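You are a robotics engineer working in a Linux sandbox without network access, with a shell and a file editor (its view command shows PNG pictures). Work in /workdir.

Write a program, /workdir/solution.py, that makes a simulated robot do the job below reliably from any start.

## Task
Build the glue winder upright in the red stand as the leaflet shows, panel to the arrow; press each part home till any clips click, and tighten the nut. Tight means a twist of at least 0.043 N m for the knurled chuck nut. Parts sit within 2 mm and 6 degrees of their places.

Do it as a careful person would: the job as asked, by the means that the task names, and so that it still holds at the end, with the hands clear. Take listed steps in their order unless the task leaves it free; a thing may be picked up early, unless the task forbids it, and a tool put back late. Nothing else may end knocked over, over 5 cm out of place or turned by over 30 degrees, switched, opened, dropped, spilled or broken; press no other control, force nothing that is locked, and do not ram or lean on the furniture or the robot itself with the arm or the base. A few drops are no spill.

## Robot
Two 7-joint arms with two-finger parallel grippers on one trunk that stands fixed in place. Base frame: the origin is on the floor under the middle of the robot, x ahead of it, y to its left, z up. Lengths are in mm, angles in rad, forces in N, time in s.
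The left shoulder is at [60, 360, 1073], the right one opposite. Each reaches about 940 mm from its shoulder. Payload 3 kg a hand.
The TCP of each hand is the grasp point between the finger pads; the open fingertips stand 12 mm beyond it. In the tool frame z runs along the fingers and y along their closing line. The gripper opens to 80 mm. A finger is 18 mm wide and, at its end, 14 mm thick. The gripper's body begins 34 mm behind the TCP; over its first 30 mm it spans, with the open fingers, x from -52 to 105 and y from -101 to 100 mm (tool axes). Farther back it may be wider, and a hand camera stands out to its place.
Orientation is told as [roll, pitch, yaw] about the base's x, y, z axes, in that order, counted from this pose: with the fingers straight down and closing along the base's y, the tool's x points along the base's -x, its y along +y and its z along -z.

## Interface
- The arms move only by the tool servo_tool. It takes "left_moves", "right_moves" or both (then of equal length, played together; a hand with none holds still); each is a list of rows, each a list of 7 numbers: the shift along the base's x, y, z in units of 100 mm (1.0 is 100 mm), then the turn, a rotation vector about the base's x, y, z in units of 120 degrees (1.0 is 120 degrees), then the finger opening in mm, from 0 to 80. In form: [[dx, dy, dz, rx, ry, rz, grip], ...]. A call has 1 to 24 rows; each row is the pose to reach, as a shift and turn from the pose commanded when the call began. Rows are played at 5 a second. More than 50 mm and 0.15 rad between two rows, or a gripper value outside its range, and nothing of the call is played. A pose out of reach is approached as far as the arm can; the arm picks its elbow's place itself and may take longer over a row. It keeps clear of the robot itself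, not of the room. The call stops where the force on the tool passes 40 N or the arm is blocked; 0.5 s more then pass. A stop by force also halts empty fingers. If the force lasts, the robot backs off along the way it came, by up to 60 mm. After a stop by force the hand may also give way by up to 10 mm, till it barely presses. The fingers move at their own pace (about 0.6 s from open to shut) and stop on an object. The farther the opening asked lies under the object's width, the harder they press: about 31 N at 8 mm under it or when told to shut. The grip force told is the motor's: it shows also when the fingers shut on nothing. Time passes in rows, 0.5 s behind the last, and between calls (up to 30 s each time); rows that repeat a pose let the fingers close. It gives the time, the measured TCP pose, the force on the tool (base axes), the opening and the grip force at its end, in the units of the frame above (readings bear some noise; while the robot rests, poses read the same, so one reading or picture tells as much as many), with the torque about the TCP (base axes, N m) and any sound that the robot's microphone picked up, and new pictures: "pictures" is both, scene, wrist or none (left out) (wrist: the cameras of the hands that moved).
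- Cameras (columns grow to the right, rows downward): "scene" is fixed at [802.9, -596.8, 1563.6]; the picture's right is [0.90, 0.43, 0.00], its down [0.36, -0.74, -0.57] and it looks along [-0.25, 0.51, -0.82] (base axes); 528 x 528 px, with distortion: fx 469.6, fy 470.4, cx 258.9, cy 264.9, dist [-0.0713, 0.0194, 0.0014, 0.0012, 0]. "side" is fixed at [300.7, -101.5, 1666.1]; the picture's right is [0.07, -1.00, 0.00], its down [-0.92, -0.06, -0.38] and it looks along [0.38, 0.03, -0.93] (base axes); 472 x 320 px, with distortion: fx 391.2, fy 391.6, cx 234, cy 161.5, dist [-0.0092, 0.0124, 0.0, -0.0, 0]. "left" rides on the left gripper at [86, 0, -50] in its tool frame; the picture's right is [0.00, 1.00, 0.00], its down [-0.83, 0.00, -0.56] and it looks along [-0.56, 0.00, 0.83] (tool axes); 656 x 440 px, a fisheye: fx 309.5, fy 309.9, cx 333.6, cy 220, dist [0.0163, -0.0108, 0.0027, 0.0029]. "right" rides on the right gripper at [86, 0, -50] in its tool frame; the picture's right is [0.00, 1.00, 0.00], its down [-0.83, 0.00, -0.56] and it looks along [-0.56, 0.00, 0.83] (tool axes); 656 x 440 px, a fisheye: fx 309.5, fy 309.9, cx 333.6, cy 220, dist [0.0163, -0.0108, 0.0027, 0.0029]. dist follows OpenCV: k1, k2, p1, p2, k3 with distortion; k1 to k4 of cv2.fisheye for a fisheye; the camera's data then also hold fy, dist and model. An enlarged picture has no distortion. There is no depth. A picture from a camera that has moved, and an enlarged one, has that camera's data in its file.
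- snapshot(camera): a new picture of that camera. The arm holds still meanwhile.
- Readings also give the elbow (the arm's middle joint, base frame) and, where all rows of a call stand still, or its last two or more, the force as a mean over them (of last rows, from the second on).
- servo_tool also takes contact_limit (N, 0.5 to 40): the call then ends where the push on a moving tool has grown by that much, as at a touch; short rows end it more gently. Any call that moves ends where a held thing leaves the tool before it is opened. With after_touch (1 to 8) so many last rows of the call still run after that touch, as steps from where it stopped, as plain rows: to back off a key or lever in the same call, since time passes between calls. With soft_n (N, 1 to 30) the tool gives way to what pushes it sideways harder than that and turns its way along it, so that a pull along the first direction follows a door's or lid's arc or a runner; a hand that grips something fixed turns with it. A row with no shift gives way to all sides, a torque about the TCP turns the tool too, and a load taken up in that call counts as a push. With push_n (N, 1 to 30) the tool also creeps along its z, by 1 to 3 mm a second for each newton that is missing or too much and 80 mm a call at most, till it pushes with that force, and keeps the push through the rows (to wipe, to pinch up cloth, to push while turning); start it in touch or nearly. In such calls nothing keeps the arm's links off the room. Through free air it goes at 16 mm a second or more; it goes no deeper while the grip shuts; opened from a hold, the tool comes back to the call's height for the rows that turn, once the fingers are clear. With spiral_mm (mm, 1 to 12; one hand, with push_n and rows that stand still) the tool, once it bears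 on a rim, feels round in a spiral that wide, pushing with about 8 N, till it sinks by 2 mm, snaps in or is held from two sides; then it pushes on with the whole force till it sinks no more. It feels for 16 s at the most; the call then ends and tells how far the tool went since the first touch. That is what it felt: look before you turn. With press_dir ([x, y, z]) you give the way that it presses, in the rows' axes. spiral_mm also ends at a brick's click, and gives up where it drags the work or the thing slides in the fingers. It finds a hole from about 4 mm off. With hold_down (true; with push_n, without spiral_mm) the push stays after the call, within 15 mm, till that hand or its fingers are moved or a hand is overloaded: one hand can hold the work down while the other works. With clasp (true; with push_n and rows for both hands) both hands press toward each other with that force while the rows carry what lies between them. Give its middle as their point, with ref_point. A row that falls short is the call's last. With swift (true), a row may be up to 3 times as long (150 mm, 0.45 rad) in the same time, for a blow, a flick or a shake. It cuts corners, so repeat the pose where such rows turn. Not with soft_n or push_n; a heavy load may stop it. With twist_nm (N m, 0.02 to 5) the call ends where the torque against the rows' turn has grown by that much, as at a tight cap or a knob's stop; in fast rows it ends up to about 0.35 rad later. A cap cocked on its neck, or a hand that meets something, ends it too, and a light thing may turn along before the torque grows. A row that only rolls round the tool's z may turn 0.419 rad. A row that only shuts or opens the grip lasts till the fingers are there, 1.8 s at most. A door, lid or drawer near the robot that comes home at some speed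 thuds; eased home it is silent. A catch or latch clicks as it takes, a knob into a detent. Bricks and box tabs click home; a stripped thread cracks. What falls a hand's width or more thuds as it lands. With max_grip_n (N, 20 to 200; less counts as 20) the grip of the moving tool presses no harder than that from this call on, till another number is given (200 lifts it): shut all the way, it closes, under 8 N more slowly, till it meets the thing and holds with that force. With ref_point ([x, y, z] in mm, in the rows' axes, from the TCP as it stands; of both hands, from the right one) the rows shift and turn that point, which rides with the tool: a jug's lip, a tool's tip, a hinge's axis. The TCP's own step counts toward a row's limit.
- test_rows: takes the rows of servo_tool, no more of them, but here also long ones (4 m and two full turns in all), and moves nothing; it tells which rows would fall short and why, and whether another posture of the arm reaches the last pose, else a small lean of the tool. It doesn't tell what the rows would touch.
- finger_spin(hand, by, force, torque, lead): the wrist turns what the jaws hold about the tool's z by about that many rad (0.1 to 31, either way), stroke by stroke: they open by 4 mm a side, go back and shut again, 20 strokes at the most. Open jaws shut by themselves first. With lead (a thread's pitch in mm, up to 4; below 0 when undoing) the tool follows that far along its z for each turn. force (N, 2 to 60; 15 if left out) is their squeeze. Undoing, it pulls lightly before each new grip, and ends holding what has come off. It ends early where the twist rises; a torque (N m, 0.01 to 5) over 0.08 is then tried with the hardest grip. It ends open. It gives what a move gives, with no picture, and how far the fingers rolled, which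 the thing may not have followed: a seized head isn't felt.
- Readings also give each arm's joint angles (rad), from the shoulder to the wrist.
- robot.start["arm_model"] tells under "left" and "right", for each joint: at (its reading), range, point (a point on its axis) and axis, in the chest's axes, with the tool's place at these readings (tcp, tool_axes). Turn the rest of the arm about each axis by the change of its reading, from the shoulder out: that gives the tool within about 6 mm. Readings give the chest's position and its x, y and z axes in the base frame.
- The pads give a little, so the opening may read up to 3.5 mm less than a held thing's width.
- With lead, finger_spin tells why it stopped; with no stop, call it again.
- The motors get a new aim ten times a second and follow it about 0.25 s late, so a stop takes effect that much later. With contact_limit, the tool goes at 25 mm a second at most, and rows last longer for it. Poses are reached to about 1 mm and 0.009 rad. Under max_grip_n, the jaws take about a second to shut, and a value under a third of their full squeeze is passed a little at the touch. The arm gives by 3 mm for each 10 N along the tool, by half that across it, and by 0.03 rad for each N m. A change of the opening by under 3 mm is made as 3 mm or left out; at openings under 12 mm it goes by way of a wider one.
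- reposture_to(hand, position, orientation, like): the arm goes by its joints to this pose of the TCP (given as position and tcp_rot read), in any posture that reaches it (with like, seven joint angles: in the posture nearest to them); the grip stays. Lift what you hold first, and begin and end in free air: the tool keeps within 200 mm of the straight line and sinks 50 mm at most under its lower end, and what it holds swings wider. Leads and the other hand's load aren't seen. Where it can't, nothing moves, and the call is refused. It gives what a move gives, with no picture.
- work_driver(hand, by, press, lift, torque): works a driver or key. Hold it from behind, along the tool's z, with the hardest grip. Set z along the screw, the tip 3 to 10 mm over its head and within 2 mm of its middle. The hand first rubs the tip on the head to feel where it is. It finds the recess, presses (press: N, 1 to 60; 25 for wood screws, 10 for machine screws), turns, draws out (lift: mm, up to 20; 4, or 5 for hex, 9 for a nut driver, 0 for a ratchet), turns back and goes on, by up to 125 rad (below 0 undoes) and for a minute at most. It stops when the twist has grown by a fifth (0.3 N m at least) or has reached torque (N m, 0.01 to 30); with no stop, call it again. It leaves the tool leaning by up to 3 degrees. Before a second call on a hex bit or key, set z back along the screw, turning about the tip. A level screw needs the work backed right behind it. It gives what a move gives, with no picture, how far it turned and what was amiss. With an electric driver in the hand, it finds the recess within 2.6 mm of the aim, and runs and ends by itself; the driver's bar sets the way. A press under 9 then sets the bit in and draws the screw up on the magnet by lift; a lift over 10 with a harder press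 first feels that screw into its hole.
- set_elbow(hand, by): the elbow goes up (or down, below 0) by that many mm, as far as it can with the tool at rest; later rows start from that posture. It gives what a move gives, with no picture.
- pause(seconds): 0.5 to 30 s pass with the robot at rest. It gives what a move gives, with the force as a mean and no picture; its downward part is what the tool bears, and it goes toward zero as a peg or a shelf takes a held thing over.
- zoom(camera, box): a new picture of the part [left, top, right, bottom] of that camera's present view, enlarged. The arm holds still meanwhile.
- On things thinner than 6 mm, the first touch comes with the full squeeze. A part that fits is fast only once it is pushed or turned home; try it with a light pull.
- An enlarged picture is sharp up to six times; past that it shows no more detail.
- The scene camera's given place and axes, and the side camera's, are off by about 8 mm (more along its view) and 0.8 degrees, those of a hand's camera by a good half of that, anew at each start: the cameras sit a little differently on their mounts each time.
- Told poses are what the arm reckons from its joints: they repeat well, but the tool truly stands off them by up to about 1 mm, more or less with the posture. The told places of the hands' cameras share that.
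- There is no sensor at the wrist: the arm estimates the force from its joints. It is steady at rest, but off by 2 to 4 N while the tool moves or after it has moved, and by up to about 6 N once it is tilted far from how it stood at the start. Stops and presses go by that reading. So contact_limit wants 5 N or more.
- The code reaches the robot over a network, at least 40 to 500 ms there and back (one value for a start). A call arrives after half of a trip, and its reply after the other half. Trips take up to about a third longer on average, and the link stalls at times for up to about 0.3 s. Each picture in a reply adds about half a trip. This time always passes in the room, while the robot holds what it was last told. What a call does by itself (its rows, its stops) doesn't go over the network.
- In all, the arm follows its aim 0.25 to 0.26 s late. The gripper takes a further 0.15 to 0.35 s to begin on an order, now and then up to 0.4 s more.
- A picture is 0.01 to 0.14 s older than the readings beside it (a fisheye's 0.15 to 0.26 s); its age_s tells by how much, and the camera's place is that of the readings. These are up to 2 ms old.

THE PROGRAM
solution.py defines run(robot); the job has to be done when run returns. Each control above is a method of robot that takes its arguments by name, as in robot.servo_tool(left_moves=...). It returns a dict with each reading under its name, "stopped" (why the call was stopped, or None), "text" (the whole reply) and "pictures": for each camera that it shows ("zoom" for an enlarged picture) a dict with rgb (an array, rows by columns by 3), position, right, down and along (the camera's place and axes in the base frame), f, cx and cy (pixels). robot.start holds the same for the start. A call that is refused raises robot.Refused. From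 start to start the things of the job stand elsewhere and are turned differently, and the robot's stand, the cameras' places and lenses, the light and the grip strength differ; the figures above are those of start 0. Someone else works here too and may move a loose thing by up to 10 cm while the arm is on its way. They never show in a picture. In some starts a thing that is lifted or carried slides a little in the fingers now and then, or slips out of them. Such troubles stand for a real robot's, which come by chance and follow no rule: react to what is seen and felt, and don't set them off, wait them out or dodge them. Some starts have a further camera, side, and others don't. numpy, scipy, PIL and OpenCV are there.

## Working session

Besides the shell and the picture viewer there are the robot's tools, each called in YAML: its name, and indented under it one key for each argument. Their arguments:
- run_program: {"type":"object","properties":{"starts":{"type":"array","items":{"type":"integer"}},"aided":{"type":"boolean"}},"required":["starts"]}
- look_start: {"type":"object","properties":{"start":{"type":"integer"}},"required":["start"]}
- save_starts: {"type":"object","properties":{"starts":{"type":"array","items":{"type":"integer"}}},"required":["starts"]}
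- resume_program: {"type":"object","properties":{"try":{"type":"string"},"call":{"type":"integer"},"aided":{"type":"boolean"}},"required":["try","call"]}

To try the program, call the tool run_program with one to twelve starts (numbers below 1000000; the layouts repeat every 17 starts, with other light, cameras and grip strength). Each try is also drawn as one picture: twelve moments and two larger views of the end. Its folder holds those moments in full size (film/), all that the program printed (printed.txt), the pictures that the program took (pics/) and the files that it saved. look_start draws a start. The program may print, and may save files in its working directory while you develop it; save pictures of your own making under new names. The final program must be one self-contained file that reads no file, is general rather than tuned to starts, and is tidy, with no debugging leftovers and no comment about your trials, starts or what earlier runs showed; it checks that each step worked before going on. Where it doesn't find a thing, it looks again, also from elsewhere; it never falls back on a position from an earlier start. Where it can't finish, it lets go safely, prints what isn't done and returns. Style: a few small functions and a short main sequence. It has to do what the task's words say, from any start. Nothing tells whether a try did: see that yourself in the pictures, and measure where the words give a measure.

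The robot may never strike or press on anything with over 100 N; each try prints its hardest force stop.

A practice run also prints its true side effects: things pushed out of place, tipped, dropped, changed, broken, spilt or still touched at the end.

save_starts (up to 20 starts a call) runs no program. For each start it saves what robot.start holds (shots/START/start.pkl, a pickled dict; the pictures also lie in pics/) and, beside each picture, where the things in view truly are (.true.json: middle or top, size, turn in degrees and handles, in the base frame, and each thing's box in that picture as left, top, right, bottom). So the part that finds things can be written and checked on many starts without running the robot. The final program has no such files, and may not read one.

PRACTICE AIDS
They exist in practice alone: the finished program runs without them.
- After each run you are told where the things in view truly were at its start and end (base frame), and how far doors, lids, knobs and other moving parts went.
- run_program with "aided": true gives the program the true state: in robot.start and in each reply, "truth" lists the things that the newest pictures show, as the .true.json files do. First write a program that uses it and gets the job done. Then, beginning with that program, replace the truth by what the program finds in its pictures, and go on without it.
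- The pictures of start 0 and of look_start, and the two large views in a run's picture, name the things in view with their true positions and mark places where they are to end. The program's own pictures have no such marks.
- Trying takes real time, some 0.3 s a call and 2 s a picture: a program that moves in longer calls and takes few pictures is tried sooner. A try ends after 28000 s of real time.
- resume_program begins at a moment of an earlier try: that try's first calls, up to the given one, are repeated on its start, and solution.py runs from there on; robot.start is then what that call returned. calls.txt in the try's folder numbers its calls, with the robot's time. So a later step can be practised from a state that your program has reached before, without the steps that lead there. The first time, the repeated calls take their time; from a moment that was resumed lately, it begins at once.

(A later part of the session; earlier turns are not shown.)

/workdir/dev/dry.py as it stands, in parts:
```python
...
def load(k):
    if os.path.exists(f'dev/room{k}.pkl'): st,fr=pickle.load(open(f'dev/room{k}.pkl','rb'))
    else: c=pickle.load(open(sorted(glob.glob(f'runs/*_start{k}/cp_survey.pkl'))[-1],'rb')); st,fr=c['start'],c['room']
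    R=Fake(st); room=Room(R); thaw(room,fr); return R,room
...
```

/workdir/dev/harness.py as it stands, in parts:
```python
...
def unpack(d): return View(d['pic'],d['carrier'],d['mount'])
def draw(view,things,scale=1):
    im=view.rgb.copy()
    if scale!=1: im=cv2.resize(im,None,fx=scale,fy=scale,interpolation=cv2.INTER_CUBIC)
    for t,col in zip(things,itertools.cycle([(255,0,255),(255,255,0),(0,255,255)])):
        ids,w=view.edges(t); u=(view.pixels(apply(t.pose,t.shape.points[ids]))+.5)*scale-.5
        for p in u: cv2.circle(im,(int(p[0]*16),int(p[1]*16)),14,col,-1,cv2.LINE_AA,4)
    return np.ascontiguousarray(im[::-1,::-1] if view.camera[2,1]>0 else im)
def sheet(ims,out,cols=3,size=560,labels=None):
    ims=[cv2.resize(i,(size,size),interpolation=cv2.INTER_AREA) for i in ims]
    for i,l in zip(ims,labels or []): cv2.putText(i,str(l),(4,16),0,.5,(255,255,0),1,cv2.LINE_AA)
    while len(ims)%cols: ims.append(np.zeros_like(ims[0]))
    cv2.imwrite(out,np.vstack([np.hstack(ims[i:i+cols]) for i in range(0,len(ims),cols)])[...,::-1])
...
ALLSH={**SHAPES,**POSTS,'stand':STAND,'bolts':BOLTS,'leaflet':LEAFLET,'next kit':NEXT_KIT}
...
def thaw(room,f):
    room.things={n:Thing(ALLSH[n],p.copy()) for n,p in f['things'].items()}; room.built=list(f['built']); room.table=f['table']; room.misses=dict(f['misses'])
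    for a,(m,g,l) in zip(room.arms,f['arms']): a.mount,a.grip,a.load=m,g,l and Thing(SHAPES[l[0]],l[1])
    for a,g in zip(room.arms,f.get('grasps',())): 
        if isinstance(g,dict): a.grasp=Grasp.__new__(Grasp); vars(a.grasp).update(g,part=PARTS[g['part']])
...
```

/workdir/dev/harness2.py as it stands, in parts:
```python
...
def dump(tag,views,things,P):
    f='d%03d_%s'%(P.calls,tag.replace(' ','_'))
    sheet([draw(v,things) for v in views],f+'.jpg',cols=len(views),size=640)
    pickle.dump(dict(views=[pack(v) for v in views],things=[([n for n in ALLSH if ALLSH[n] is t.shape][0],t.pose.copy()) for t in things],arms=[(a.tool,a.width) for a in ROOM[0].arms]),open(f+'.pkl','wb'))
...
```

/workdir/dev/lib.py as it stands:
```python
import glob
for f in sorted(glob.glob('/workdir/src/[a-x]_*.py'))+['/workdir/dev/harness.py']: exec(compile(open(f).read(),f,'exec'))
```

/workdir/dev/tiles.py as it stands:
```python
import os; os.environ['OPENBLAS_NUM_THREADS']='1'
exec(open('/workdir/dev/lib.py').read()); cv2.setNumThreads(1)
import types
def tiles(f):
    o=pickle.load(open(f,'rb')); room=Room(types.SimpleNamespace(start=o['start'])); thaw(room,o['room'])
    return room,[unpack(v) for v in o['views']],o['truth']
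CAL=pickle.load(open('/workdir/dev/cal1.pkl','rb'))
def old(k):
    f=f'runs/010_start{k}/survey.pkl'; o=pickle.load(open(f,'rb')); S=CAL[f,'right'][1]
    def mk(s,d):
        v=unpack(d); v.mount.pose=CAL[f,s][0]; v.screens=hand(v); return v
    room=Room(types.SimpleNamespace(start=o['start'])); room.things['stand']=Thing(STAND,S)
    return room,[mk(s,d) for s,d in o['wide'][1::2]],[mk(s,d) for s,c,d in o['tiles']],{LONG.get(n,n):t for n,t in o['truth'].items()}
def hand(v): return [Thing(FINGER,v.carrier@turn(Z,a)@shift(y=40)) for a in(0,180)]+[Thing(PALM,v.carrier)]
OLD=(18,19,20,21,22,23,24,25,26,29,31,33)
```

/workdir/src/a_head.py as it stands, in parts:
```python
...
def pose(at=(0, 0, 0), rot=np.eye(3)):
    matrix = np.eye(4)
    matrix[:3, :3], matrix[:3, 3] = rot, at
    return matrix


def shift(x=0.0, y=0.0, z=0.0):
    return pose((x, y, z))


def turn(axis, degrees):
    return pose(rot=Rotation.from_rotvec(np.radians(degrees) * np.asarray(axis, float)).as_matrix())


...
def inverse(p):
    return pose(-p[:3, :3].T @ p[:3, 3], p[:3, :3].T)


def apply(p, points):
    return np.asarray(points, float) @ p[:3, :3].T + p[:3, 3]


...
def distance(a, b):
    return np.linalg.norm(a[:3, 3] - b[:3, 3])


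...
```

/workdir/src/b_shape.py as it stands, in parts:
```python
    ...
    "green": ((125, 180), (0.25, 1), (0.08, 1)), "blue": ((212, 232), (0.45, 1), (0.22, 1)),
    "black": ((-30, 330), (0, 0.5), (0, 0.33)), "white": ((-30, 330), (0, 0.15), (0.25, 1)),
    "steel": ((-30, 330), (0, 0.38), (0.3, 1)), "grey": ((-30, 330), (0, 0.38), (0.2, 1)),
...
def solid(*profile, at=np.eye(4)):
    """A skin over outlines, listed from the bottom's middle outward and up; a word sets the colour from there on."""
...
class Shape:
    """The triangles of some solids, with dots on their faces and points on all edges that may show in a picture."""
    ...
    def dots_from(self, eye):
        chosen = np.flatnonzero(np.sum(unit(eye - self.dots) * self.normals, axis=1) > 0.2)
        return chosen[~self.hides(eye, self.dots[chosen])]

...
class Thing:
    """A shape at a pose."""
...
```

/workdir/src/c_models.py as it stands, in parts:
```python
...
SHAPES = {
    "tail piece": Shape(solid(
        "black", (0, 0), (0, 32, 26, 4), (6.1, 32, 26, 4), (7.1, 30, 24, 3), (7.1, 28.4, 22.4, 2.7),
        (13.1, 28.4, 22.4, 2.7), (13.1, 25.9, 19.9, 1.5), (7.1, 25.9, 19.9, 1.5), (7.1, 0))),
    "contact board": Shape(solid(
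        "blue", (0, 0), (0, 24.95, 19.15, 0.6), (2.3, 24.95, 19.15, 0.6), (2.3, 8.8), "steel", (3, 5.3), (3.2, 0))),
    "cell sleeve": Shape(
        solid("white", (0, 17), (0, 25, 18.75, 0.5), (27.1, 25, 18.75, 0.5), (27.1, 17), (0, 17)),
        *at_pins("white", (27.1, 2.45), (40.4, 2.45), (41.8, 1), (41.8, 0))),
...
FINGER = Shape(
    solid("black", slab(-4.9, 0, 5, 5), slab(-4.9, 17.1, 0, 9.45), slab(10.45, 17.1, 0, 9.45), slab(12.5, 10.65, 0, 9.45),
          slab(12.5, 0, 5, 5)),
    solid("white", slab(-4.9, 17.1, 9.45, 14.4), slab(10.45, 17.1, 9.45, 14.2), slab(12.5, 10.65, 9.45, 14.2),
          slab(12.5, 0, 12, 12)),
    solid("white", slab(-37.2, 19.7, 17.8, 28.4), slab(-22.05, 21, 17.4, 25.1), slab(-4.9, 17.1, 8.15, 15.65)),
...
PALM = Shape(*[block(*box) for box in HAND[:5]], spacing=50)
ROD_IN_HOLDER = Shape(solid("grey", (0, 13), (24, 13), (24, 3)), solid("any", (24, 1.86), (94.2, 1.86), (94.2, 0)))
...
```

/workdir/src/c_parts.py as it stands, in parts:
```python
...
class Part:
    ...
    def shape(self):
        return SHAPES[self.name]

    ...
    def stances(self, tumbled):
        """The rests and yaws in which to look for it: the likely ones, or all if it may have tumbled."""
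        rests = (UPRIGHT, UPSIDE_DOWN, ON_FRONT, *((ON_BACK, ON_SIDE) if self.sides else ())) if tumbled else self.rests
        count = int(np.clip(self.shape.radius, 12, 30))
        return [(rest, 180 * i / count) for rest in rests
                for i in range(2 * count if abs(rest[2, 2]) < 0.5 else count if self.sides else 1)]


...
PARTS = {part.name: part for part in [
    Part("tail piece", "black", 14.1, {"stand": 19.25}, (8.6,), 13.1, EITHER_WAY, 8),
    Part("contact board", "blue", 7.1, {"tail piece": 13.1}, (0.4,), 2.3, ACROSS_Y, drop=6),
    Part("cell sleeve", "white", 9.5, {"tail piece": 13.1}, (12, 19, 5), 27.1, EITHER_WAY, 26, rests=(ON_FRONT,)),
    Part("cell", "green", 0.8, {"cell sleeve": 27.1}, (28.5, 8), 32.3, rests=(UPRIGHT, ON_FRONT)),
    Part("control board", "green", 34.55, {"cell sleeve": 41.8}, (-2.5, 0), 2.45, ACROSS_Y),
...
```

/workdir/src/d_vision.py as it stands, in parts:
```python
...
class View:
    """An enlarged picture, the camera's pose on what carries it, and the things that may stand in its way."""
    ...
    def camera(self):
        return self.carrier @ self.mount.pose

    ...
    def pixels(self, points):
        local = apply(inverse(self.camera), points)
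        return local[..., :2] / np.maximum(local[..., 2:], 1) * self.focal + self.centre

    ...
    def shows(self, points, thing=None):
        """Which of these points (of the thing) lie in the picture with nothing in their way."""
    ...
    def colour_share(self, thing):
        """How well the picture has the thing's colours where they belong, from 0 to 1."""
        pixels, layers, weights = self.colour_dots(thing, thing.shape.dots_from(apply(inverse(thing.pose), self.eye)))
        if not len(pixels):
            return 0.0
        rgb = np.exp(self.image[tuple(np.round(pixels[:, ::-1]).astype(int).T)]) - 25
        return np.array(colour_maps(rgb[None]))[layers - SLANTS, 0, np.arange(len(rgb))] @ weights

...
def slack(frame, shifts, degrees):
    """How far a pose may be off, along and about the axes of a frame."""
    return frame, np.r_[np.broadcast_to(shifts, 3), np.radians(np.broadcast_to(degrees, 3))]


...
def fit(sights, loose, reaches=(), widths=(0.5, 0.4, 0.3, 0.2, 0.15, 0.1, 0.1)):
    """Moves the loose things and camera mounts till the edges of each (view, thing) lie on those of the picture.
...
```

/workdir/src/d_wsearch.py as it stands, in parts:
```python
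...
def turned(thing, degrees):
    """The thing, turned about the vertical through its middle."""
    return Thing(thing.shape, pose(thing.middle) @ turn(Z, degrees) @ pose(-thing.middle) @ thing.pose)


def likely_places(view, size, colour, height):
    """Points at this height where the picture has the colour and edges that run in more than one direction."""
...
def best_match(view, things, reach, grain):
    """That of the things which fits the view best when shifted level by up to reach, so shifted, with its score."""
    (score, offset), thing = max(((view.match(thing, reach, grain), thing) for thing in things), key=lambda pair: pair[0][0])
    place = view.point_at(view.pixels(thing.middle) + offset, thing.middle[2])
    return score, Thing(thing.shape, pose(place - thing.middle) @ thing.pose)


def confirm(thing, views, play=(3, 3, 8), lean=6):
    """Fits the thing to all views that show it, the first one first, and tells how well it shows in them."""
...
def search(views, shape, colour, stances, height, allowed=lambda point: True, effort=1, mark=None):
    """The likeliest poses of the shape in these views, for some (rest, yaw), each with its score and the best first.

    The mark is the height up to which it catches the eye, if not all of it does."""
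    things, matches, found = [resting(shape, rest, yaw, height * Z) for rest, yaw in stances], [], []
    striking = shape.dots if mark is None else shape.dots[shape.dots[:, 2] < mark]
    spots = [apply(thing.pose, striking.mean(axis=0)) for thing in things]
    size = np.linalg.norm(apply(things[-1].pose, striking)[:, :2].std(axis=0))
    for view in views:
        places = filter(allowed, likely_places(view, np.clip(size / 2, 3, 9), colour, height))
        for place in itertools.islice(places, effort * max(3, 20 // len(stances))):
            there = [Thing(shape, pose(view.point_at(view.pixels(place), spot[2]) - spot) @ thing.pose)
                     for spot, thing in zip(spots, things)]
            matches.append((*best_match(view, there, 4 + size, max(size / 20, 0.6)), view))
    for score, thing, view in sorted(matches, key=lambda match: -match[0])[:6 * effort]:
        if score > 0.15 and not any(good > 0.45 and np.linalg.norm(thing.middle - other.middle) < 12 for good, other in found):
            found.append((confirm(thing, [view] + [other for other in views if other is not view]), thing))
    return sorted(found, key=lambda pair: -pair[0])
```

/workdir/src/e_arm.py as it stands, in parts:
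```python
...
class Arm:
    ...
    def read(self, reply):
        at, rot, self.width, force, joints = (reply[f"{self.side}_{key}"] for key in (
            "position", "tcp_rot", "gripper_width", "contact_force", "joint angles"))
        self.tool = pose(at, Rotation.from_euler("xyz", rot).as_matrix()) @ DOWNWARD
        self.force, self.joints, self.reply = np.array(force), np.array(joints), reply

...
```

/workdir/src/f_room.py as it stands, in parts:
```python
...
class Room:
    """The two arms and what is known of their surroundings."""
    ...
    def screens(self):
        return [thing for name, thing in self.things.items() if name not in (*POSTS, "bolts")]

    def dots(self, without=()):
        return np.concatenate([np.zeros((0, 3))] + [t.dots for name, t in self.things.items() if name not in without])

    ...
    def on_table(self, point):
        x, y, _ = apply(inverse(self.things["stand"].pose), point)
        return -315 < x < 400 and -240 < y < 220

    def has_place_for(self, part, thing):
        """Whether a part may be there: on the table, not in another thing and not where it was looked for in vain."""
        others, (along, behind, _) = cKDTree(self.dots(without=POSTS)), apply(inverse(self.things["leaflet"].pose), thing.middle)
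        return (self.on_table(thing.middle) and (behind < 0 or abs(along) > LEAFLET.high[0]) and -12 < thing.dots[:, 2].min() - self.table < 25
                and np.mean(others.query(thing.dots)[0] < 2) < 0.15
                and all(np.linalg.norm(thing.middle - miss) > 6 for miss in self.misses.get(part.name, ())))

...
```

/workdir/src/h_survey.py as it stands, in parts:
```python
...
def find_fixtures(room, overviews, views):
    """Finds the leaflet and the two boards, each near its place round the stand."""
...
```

```bash
cd /workdir; cat > /tmp/t.py <<'E'
exec(open('/workdir/dev/tiles.py').read())
room,views,T=tiles('runs/029_start35/tiles.pkl'); part=PARTS['cell sleeve']; c=np.array(T['cell sleeve']['centre']); print(T['cell sleeve'])
ims=[];labs=[]
for v in views:
    v.screens=hand(v)+room.screens()
    if v.shows(c[None])[0]:
        u=655-v.pixels(c); im=v.rgb[::-1,::-1]; ims.append(cv2.warpAffine(im,np.array([[2,0,200-2*u[0]],[0,2,200-2*u[1]]]),(400,400)))
        pl=[p for p in likely_places(v,6,'white',744) if room.on_table(p)]; d=[np.linalg.norm((p-c)[:2]) for p in pl]; labs.append('rank %d of %d d %.0f'%(np.argmin(d),len(d),min(d)))
for eff in (1,3): print([(round(s,2),(t.middle-c).round()) for s,t in search(views,part.shape,part.colour,part.stances(False),744,room.on_table,eff)][:6])
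print(len(part.stances(False)))
sheet(ims,'/tmp/a.jpg',4,400,labs)
E
timeout 500 python3 /tmp/t.py; grep -n "sleeve" runs/029_start35/log.txt | head -5 | cut -c1-200
```

```text
{'name': 'cell sleeve', 'centre': [600.0, 55.0, 755.0], 'size': [25.0, 19.0, 42.0], 'yaw': 46.0, 'tilt': 90, 'foot_top_z': [745.0, 764.0]}
[(np.float64(0.4), array([-0.,  1., -2.])), (np.float64(0.4), array([-0.,  1., -2.])), (np.float64(0.4), array([-0.,  1., -2.])), (np.float64(0.4), array([-0.,  1., -2.])), (np.float64(0.16), array([  70., -176.,   10.])), (np.float64(0.1), array([ 104., -197.,    0.]))]
[(np.float64(0.4), array([-0.,  1., -2.])), (np.float64(0.4), array([-0.,  1., -2.])), (np.float64(0.4), array([-0.,  1., -2.])), (np.float64(0.4), array([-0.,  1., -2.])), (np.float64(0.4), array([-0.,  1., -2.])), (np.float64(0.4), array([-0.,  1., -2.]))]
52
1:missing ['cell sleeve'] ['stopped', 'text', '4.66 times; it has an f, cx and cy of its own', 'truth', 'pictures']
35:cell sleeve right 90/-45 last []
36: measure cell sleeve True moved [-0.13 -0.14  0.92] 1.4 [ 584.65   70.31  754.05  -42.48  100.22 -100.22] low -0.98 vs truth [-0.33  0.78 -0.95] yaw 46.0 tilt 90.0
37:cell sleeve right 90/-45 last []
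44:checkpoint over cell sleeve call 220 t None cpu 206 MB 493
```

View /tmp/a.jpg

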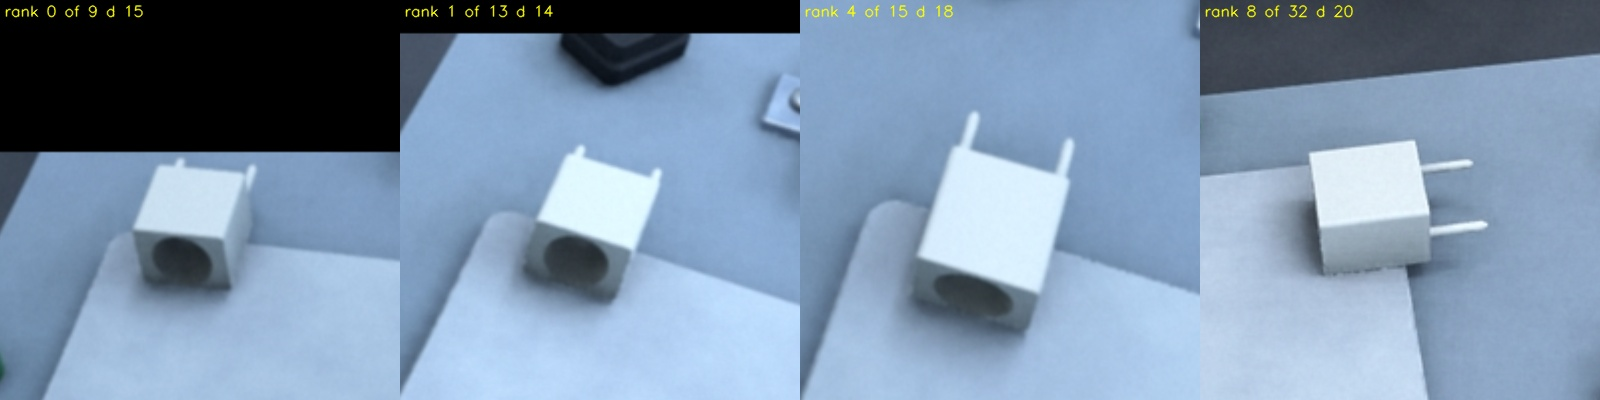

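```bash
cd /workdir; python3 - <<'E'
def sub(p,a,b):
    s=open(p).read(); assert s.count(a)==1,(p,a,s.count(a)); open(p,'w').write(s.replace(a,b))
sub('src/c_models.py','''(27.1, 17), (0, 17)),''','''(27.1, 17), "any", (0, 17)),''')
sub('src/d_wsearch.py','good > 0.45 and','good > 0.35 and')
E
cat > dev/bench.py <<'E'
exec(open('/workdir/dev/tiles.py').read())
out={}
for k in sys.argv[2:]:
    if k.isdigit(): room,wide,views,T=old(int(k)); find_fixtures(room,wide,views)
    else: room,views,T=tiles(f'runs/{k}/tiles.pkl')
    for v in views: v.screens=hand(v)+room.screens()
    for n,part in PARTS.items():
        if os.environ.get('ONLY') and n not in os.environ['ONLY'].split(','): continue
        if n not in T: continue
        sh=ROD_IN_HOLDER if n=='rod' else part.shape; c=np.array(T[n]['centre'])
        r=[(s,np.linalg.norm(Thing(part.shape,t.pose).middle-c),np.mean([v.colour_share(t) for v in views if v.shows(t.dots[::5],t).mean()>.6] or [0]),min([(np.linalg.norm(t.middle-x['centre']),m) for m,x in T.items()])) for s,t in search(views,sh,part.colour,part.stances(False),room.table+4,room.on_table,1,part.mark) if room.has_place_for(part,Thing(part.shape,t.pose))]
        out[k,n]=r
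pickle.dump(out,open(f'/tmp/bench{sys.argv[1]}.pkl','wb'))
E
cat > dev/bench2.py <<'E'
import pickle,numpy as np
o={**pickle.load(open('/tmp/bench1.pkl','rb')),**pickle.load(open('/tmp/bench2.pkl','rb'))}
for n in dict.fromkeys(k[1] for k in o):
    t=sorted((max([(round(float(r[0]),2),round(float(r[2]),2)) for r in o[k] if r[1]<9],default=(0,0)),k[0][-7:]) for k in o if k[1]==n)
    f=sorted(((round(float(r[0]),2),k[0][-2:],r[3][1] if r[3][0]<12 else '') for k in o if k[1]==n for r in o[k] if r[1]>=9),reverse=True)
    print(n,'| low',*['%s:%s/%s'%(k[-2:],*s) for s,k in t[:4]],'med',t[len(t)//2][0][0],'| false',*f[:3])
E
(timeout 570 python3 dev/bench.py 1 18 19 20 21 22 23 24 25 26 & timeout 570 python3 dev/bench.py 2 29 31 33 029_start{0,19,21,26,35,37}; wait); python3 dev/bench2.py
```

```text
tail piece | low 26:0/0 22:0.36/0.84 23:0.37/0.93 26:0.39/0.81 med 0.49 | false (0.32, '26', 'nose piece') (0.32, '26', 'nose piece') (0.31, '26', 'nose piece')
contact board | low 19:0.45/0.81 22:0.46/0.81 29:0.5/0.82 23:0.52/0.9 med 0.58 | false
cell sleeve | low 20:0/0 21:0/0 29:0/0 31:0/0 med 0.46 | false (0.44, '20', '') (0.32, '19', '') (0.3, '25', '')
cell | low t0:0.47/0.92 26:0.51/0.85 20:0.51/0.93 31:0.52/0.94 med 0.57 | false (0.17, '29', 'control board') (0.17, '22', 'control board') (0.16, '33', 'control board')
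control board | low 21:0.45/0.7 37:0.46/0.69 20:0.47/0.94 26:0.48/0.75 med 0.53 | false (0.09, '26', '') (0.08, '26', '')
motor mount | low 21:0/0 t0:0.5/0.94 23:0.58/0.96 35:0.59/0.98 med 0.67 | false (0.13, '20', '') (0.08, '21', '') (0.08, '21', '')
motor | low 18:0/0 19:0/0 21:0/0 22:0/0 med 0 | false (0.24, '26', '') (0.24, '22', '') (0.22, '26', '')
gearbox | low 20:0.45/0.63 19:0.5/0.83 t0:0.5/0.88 22:0.54/0.82 med 0.57 | false (0.14, '33', '') (0.11, '37', '') (0.11, '37', '')
bearing | low 29:0.38/0.91 20:0.39/0.87 t0:0.39/0.87 31:0.42/0.87 med 0.44 | false (0.11, '26', 'nose piece') (0.1, '35', 'nose piece') (0.1, '26', 'nose piece')
housing | low 21:0.23/1.0 31:0.31/1.0 20:0.34/0.99 21:0.4/1.0 med 0.45 | false (0.25, '21', '') (0.22, '21', '') (0.21, '35', '')
nose piece | low 29:0.55/0.94 t0:0.57/0.94 31:0.58/0.95 35:0.59/0.87 med 0.61 | false (0.3, '35', 'tail piece') (0.29, 't0', 'tail piece') (0.29, '37', 'tail piece')
chuck body | low 20:0/0 21:0/0 19:0.27/0.68 31:0.28/0.82 med 0.46 | false (0.34, '20', 'gearbox') (0.32, '20', 'gearbox') (0.32, '20', 'gearbox')
collet | low 20:0.36/0.6 22:0.36/0.8 25:0.38/0.77 31:0.38/0.83 med 0.45 | false (0.25, '35', 'motor mount') (0.24, '35', 'motor mount') (0.24, '21', '')
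rod | low 33:0.48/0.95 19:0.51/1.0 29:0.52/1.0 31:0.52/1.0 med 0.56 | false (0.4, '35', '') (0.26, '18', '') (0.24, '29', '')
nut | low t0:0.59/0.99 25:0.6/1.0 18:0.62/1.0 33:0.63/0.99 med 0.66 | false (0.25, '33', 'contact board') (0.23, 't0', 'contact board') (0.23, '35', 'contact board')
```

```bash
cd /workdir; ls runs/029_start35/pics | grep png | sed -n 18,45p | tr '\n' ' '; cat runs/029_start35/pics/$(ls runs/029_start35/pics | grep zoom.json | sed -n 30p); grep -n "checkpoint survey" runs/029_start*/log.txt
```

```text
041_zoom.png 043_zoom.png 047_zoom.png 050_zoom.png 052_zoom.png 056_zoom.png 059_zoom.png 061_zoom.png 064_zoom.png 066_zoom.png 069_zoom.png 071_zoom.png 074_zoom.png 076_zoom.png 079_zoom.png 081_zoom.png 082_zoom.png 083_zoom.png 084_zoom.png 085_zoom.png 087_zoom.png 088_zoom.png 089_zoom.png 090_zoom.png 091_zoom.png 092_zoom.png 093_zoom.png 094_zoom.png {"position": [465.7, 34.7, 945.7], "right": [-0.182, 0.9833, 0.0043], "down": [0.814, 0.1483, 0.5617], "along": [0.5516, 0.1058, -0.8273], "f": 1455.2, "cx": 333.4, "cy": 300.5, "age_s": 0.229}runs/029_start0/log.txt:2:checkpoint survey call 66 t None cpu 52 MB 477
runs/029_start19/log.txt:3:checkpoint survey call 73 t None cpu 54 MB 447
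runs/029_start21/log.txt:2:checkpoint survey call 67 t None cpu 76 MB 493
runs/029_start26/log.txt:2:checkpoint survey call 65 t None cpu 54 MB 452
runs/029_start35/log.txt:2:checkpoint survey call 87 t None cpu 75 MB 493
runs/029_start37/log.txt:2:checkpoint survey call 67 t None cpu 66 MB 499
```

```bash
cd /workdir; python3 - <<'E'
import cv2,numpy as np,glob
fs=[f'/workdir/runs/029_start35/pics/{n:03d}_zoom.png' for n in (76,79,81,82,83,84,85,87,88,89,90,94)]
ims=[cv2.resize(cv2.imread(f),(330,330))[::-1,::-1] for f in fs]
cv2.imwrite('/tmp/a.jpg',np.vstack([np.hstack(ims[:6]),np.hstack(ims[6:])]))
E
sed -n 62,88p runs/029_start35/calls.txt | tr '\n' ';'
```

```text
62 150.1 s zoom;63 155.1 s servo_tool;64 155.3 s zoom;65 155.8 s zoom;66 156.2 s zoom;67 156.7 s zoom;68 186.9 s zoom;69 187.4 s zoom;70 187.8 s zoom;71 188.3 s zoom;72 188.7 s zoom;73 189.2 s zoom;74 189.6 s zoom;75 190.1 s zoom;76 190.5 s zoom;77 190.9 s zoom;78 193.9 s servo_tool;79 194.1 s zoom;80 196.7 s servo_tool;81 196.9 s zoom;82 200.9 s servo_tool;83 201.2 s zoom;84 205.2 s servo_tool;85 205.4 s zoom;86 209.2 s servo_tool;87 209.5 s zoom;88 213.6 s servo_tool;
```

View /tmp/a.jpg

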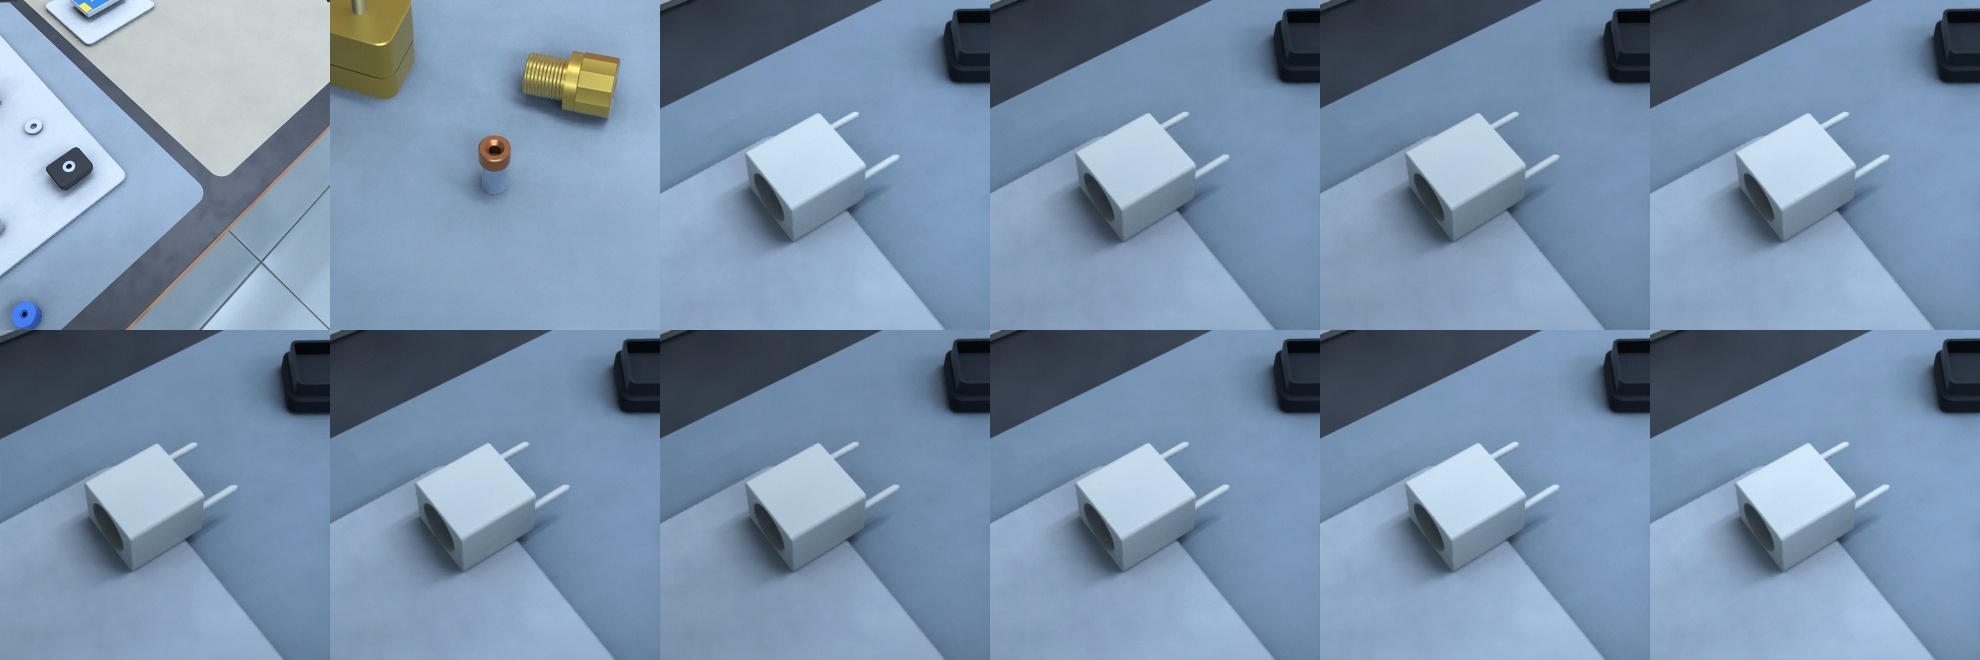

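```bash
cd /workdir; cat >> dev/tiles.py <<'E'
import json
def shot(run,n,side):
    o=pickle.load(open(f'runs/{run}/cp_survey.pkl','rb')); room=Room(types.SimpleNamespace(start=o['start'])); arm=room.arms[side=='right']; nom=arm.mount; thaw(room,o['room'])
    j=json.load(open(f'runs/{run}/pics/{n:03d}_zoom.json')); j['rgb']=cv2.imread(f'runs/{run}/pics/{n:03d}_zoom.png')[...,::-1].copy()
    cam=pose(j['position'],Rotation.from_matrix(np.transpose([j[k] for k in('right','down','along')])).as_matrix())
    return View(j,cam@inverse(nom),arm.mount)
E
cat > /tmp/t.py <<'E'
exec(open('/workdir/dev/tiles.py').read())
room,views,T=tiles('runs/029_start35/tiles.pkl'); part=PARTS['cell sleeve']
for v in views: v.screens=hand(v)+room.screens()
s,t=search(views,part.shape,part.colour,part.stances(False),744,room.on_table,1)[0]; print(s)
v=shot('029_start35',81,'left')
_,seen=best_match(v,[turned(t,y) for y in(0,-5,5)],12,.5); print(confirm(seen,[v],play=(3,3,1)),v.colour_share(seen))
u=v.pixels(seen.dots[seen.shape.dots_from(apply(inverse(seen.pose),v.eye))]).astype(int); hsv=cv2.cvtColor(v.rgb[u[:,1],u[:,0]][None].astype(np.float32)/255,cv2.COLOR_RGB2HSV)[0]; print(np.percentile(hsv,[10,50,90],axis=0))
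cv2.imwrite('/tmp/a.jpg',draw(v,[seen],1.5)[...,::-1])
import collections
R=collections.defaultdict(list)
for f in sorted(glob.glob('runs/02[89]_*/d*_m.pkl')):
    o=pickle.load(open(f,'rb')); n,p=o['things'][0]; th=Thing(SHAPES[n],p); vs=[unpack(d) for d in o['views']]
    for v in vs: v.screens=[Thing(FINGER,v.carrier@turn(Z,a)@shift(y=w/2)) for a in(0,180) for tl,w in o['arms'][:] if distance(tl,vs[1].carrier)<1]
    sh=fit([(v,th) for v in vs],{th:slack(pose(th.middle),.5,.5)},widths=(.15,.1)); R[n].append((np.nanmean(sh),np.mean([v.colour_share(th) for v in vs])))
for n,r in R.items(): r=np.array(r); print(n,len(r),'edges',np.percentile(r[:,0],[0,50,100]),'colour',np.percentile(r[:,1],[0,50,100]),'prod',np.sort(r.prod(1))[:4])
E
timeout 500 python3 /tmp/t.py
```

```text
0.50410039278792
0.3019240913445648 0.6810882687568665
[[205.5    0.17   0.41]
 [207.14   0.23   0.65]
 [209.23   0.26   0.96]]
tail piece 10 edges [0.54 0.67 0.74] colour [0.79 0.91 0.95] prod [0.48 0.53 0.55 0.59]
contact board 10 edges [0.59 0.65 0.72] colour [0.73 0.86 0.9 ] prod [0.43 0.47 0.48 0.54]
cell sleeve 8 edges [0.41 0.49 0.58] colour [0.62 0.95 1.  ] prod [0.3  0.4  0.44 0.45]
cell 6 edges [0.48 0.52 0.56] colour [0.73 0.91 0.95] prod [0.39 0.43 0.45 0.47]
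control board 5 edges [0.73 0.74 0.77] colour [0.66 0.91 0.94] prod [0.49 0.61 0.67 0.71]
motor mount 4 edges [0.47 0.55 0.64] colour [0.95 0.97 0.99] prod [0.47 0.48 0.59 0.61]
motor 4 edges [0.57 0.64 0.66] colour [0.78 0.92 0.98] prod [0.51 0.56 0.57 0.6 ]
gearbox 3 edges [0.44 0.53 0.61] colour [0.88 0.9  0.96] prod [0.39 0.47 0.59]
bearing 2 edges [0.55 0.58 0.61] colour [0.98 0.98 0.98] prod [0.54 0.59]
housing 15 edges [0.01 0.42 0.58] colour [1. 1. 1.] prod [0.01 0.25 0.3  0.31]
nose piece 1 edges [0.58 0.58 0.58] colour [1. 1. 1.] prod [0.58]
chuck body 2 edges [0.44 0.49 0.55] colour [0.88 0.88 0.89] prod [0.38 0.49]
collet 1 edges [0.59 0.59 0.59] colour [0.85 0.85 0.85] prod [0.5]
```

View /tmp/a.jpg

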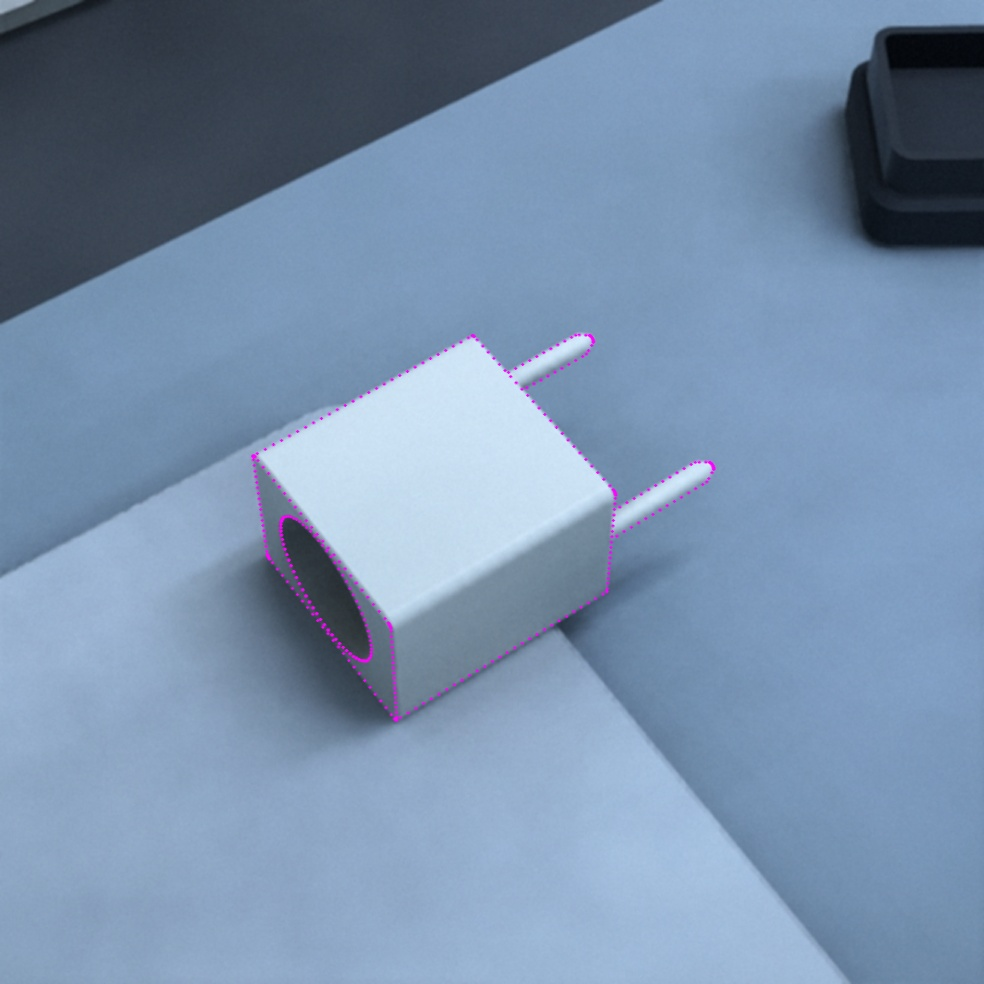

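```bash
cd /workdir; sed -i 's/"white": ((-30, 330), (0, 0.15)/"white": ((-30, 330), (0, 0.19)/' src/b_shape.py; cat > /tmp/t.py <<'E'
exec(open('/workdir/dev/tiles.py').read())
part=PARTS['cell sleeve']; ims=[];labs=[]
for k in (20,21,29,31,19,25):
    room,wide,views,T=old(k); find_fixtures(room,wide,views); c=np.array(T['cell sleeve']['centre'])
    for v in views: v.screens=hand(v)+room.screens()
    rk=[]
    for v in views:
        if v.shows(c[None])[0]:
            pl=[p for p in likely_places(v,6,'white',744) if room.on_table(p)]; d=[np.linalg.norm((p-c)[:2]) for p in pl]; rk.append((int(np.argmin(d)),int(min(d))))
    for eff in (1,3):
        r=search(views,part.shape,part.colour,part.stances(False),744,room.on_table,eff)
        print(k,eff,rk,T['cell sleeve']['tilt'],[(round(float(s),2),int(np.linalg.norm(t.middle-c)),bool(room.has_place_for(part,t))) for s,t in r][:4])
    for s,t in r[:2]:
        v=([v for v in views if v.shows(t.dots).mean()>.6] or views)[0]; u=655-v.pixels(t.middle); ims.append(cv2.warpAffine(draw(v,[t]),np.array([[2,0,150-2*u[0]],[0,2,150-2*u[1]]]),(300,300))); labs.append('%d %.2f'%(k,s))
sheet(ims,'/tmp/a.jpg',6,300,labs)
E
timeout 500 python3 /tmp/t.py
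```

```text
20 1 [(7, 23), (14, 11), (10, 6), (1, 7), (4, 9)] 90 [(0.26, 88, True), (0.25, 50, True), (0.24, 47, True), (0.16, 88, True)]
20 3 [(7, 23), (14, 11), (10, 6), (1, 7), (4, 9)] 90 [(0.56, 1, True), (0.43, 15, True), (0.28, 251, True), (0.26, 88, True)]
21 1 [(5, 15), (9, 14), (5, 12)] 90 [(0.22, 210, True), (0.2, 481, True), (0.17, 192, True), (0.15, 59, True)]
21 3 [(5, 15), (9, 14), (5, 12)] 90 [(0.65, 0, True), (0.22, 210, True), (0.2, 481, True), (0.2, 481, True)]
29 1 [(15, 17), (7, 11)] 90 [(0.23, 278, True), (0.21, 212, True), (0.21, 279, True), (0.19, 74, True)]
29 3 [(15, 17), (7, 11)] 90 [(0.29, 384, False), (0.29, 384, False), (0.28, 449, False), (0.28, 447, False)]
31 1 [(6, 11), (5, 14)] 90 [(0.24, 377, True), (0.2, 558, True), (0.2, 542, True), (0.18, 505, True)]
31 3 [(6, 11), (5, 14)] 90 [(0.71, 3, True), (0.33, 379, True), (0.3, 435, True), (0.21, 511, True)]
19 1 [(5, 7), (5, 3), (1, 6), (9, 10)] 90 [(0.51, 0, True), (0.39, 360, False), (0.19, 122, True), (0.16, 185, True)]
19 3 [(5, 7), (5, 3), (1, 6), (9, 10)] 90 [(0.51, 0, True), (0.47, 348, False), (0.39, 360, False), (0.27, 447, False)]
25 1 [(10, 16), (1, 14), (12, 12), (24, 14)] 94 [(0.36, 2, True), (0.31, 451, True), (0.3, 450, True), (0.3, 451, True)]
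25 3 [(10, 16), (1, 14), (12, 12), (24, 14)] 94 [(0.37, 424, True), (0.36, 554, False), (0.36, 2, True), (0.31, 451, True)]
```

View /tmp/a.jpg

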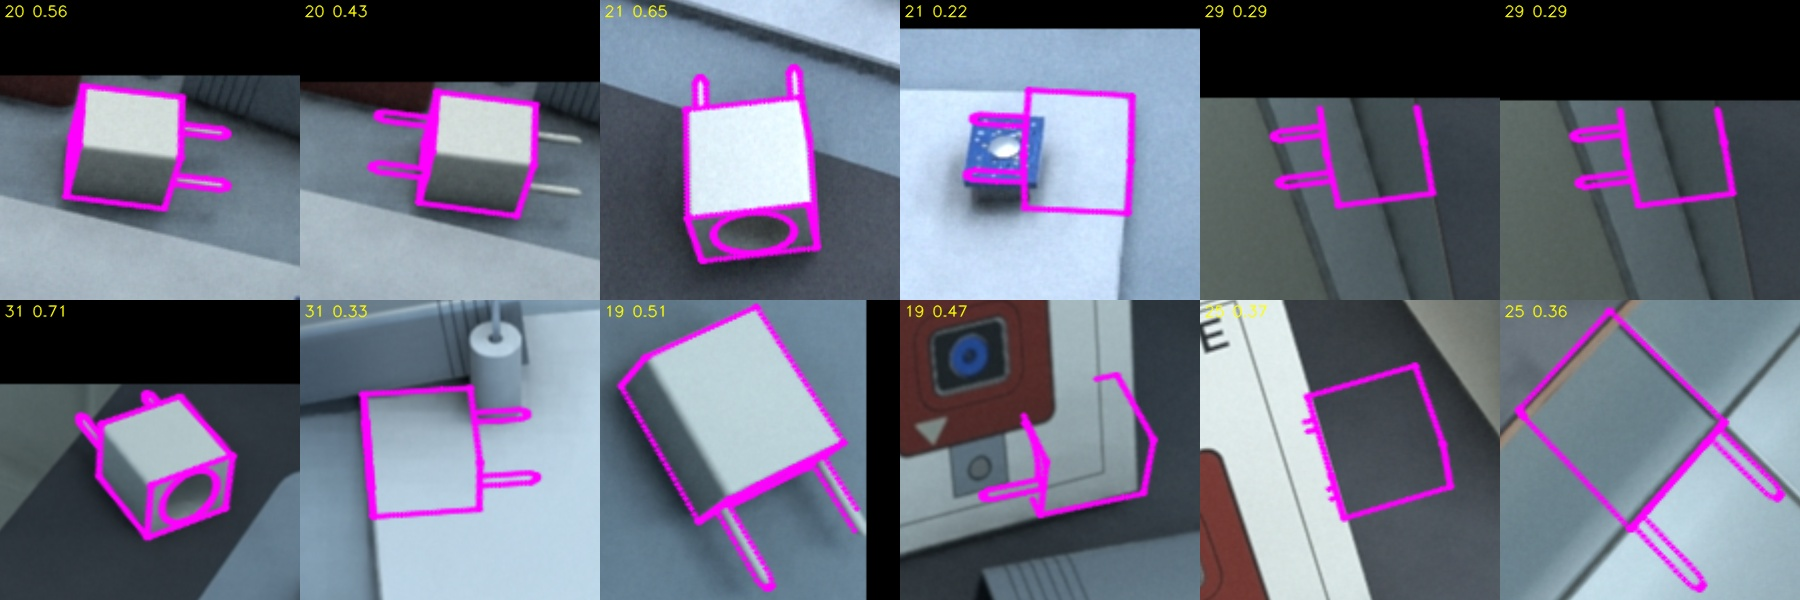

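```bash
cd /workdir; cat > dev/dims.py <<'E'
exec(open('/workdir/dev/tiles.py').read())
def dumps(pat,name,first=True):
    out=[]
    for f in sorted(glob.glob(pat)):
        o=pickle.load(open(f,'rb')); th=o['things']
        for i,(n,p) in enumerate(th[:1] if first else th):
            if n==name:
                vs=[unpack(d) for d in o['views']]
                for v in vs: v.screens=[x for tl,w in o['arms'] for x in [Thing(FINGER,(v.carrier if f.endswith('m.pkl') and distance(tl,vs[1].carrier)<1 else tl)@turn(Z,a)@shift(y=w/2)) for a in(0,180)]+[Thing(PALM,tl)]]+[Thing(ALLSH[m],q) for m,q in th if m!=name]
                out.append((f,vs,p))
    return out
def score(shape,D,w=(.6,.4,.25,.15,.1,.1)):
    r=[]
    for f,vs,p in D:
        t=Thing(shape,p.copy()); r.append(np.nanmean(fit([(v,t) for v in vs],{t:slack(pose(t.middle),1,1)},widths=w)))
    return np.mean(r)
def descend_dims(fn,p,D,steps=(.5,.2),rounds=1):
    best=score(fn(p),D); print('start %.3f'%best,flush=True)
    for st in steps:
        for k in list(p)*rounds:
            for sg in (1,-1):
                ok=False
                for _ in range(4):
                    q={**p,k:round(p[k]+sg*st,2)}; s=score(fn(q),D)
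                    if s>best+.001: best,p,ok=s,q,True
                    else: break
                if ok: break
        print('%.3f'%best,p,flush=True)
    return p
E
cat > /tmp/t.py <<'E'
exec(open('/workdir/dev/dims.py').read())
D=dumps('runs/029_start35/d*.pkl','nose piece'); print([d[0][-10:] for d in D])
def fn(p): return Shape(solid("black",(0,4.4),(0,p['a'],p['b'],p['r']),(p['h'],p['a'],p['b'],p['r']),(p['h'],32,26,4),(p['c'],32,26,4),(10.9,32-2*p['k'],26-2*p['k'],4-p['k']),(10.9,p['d']),"steel",(10.9,p['e']),"black",(0,4.4)))
p=descend_dims(fn,dict(h=5.0,a=28.3,b=22.25,r=3,c=9.9,k=1,d=10.3,e=4.4),D)
ims=[]
for f,vs,q in D[:4]:
    t=Thing(fn(p),q.copy()); fit([(v,t) for v in vs],{t:slack(pose(t.middle),1,1)}); 
    for v in vs: u=v.pixels(t.middle); im=draw(v,[t],2); u=(655-u if v.camera[2,1]>0 else u)*2; ims.append(cv2.warpAffine(im,np.array([[1,0,340-u[0]],[0,1,340-u[1]]]),(680,680)))
sheet(ims,'/tmp/a.jpg',4,450)
E
timeout 500 python3 /tmp/t.py
```

```text
['d486_m.pkl', 'd496_s.pkl', 'd499_s.pkl', 'd503_s.pkl', 'd517_s.pkl', 'd536_s.pkl']
start 0.554
0.574 {'h': 6.0, 'a': 28.3, 'b': 22.25, 'r': 3, 'c': 9.9, 'k': 1, 'd': 10.3, 'e': 4.4}
0.574 {'h': 6.0, 'a': 28.3, 'b': 22.25, 'r': 3, 'c': 9.9, 'k': 1, 'd': 10.3, 'e': 4.4}
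```

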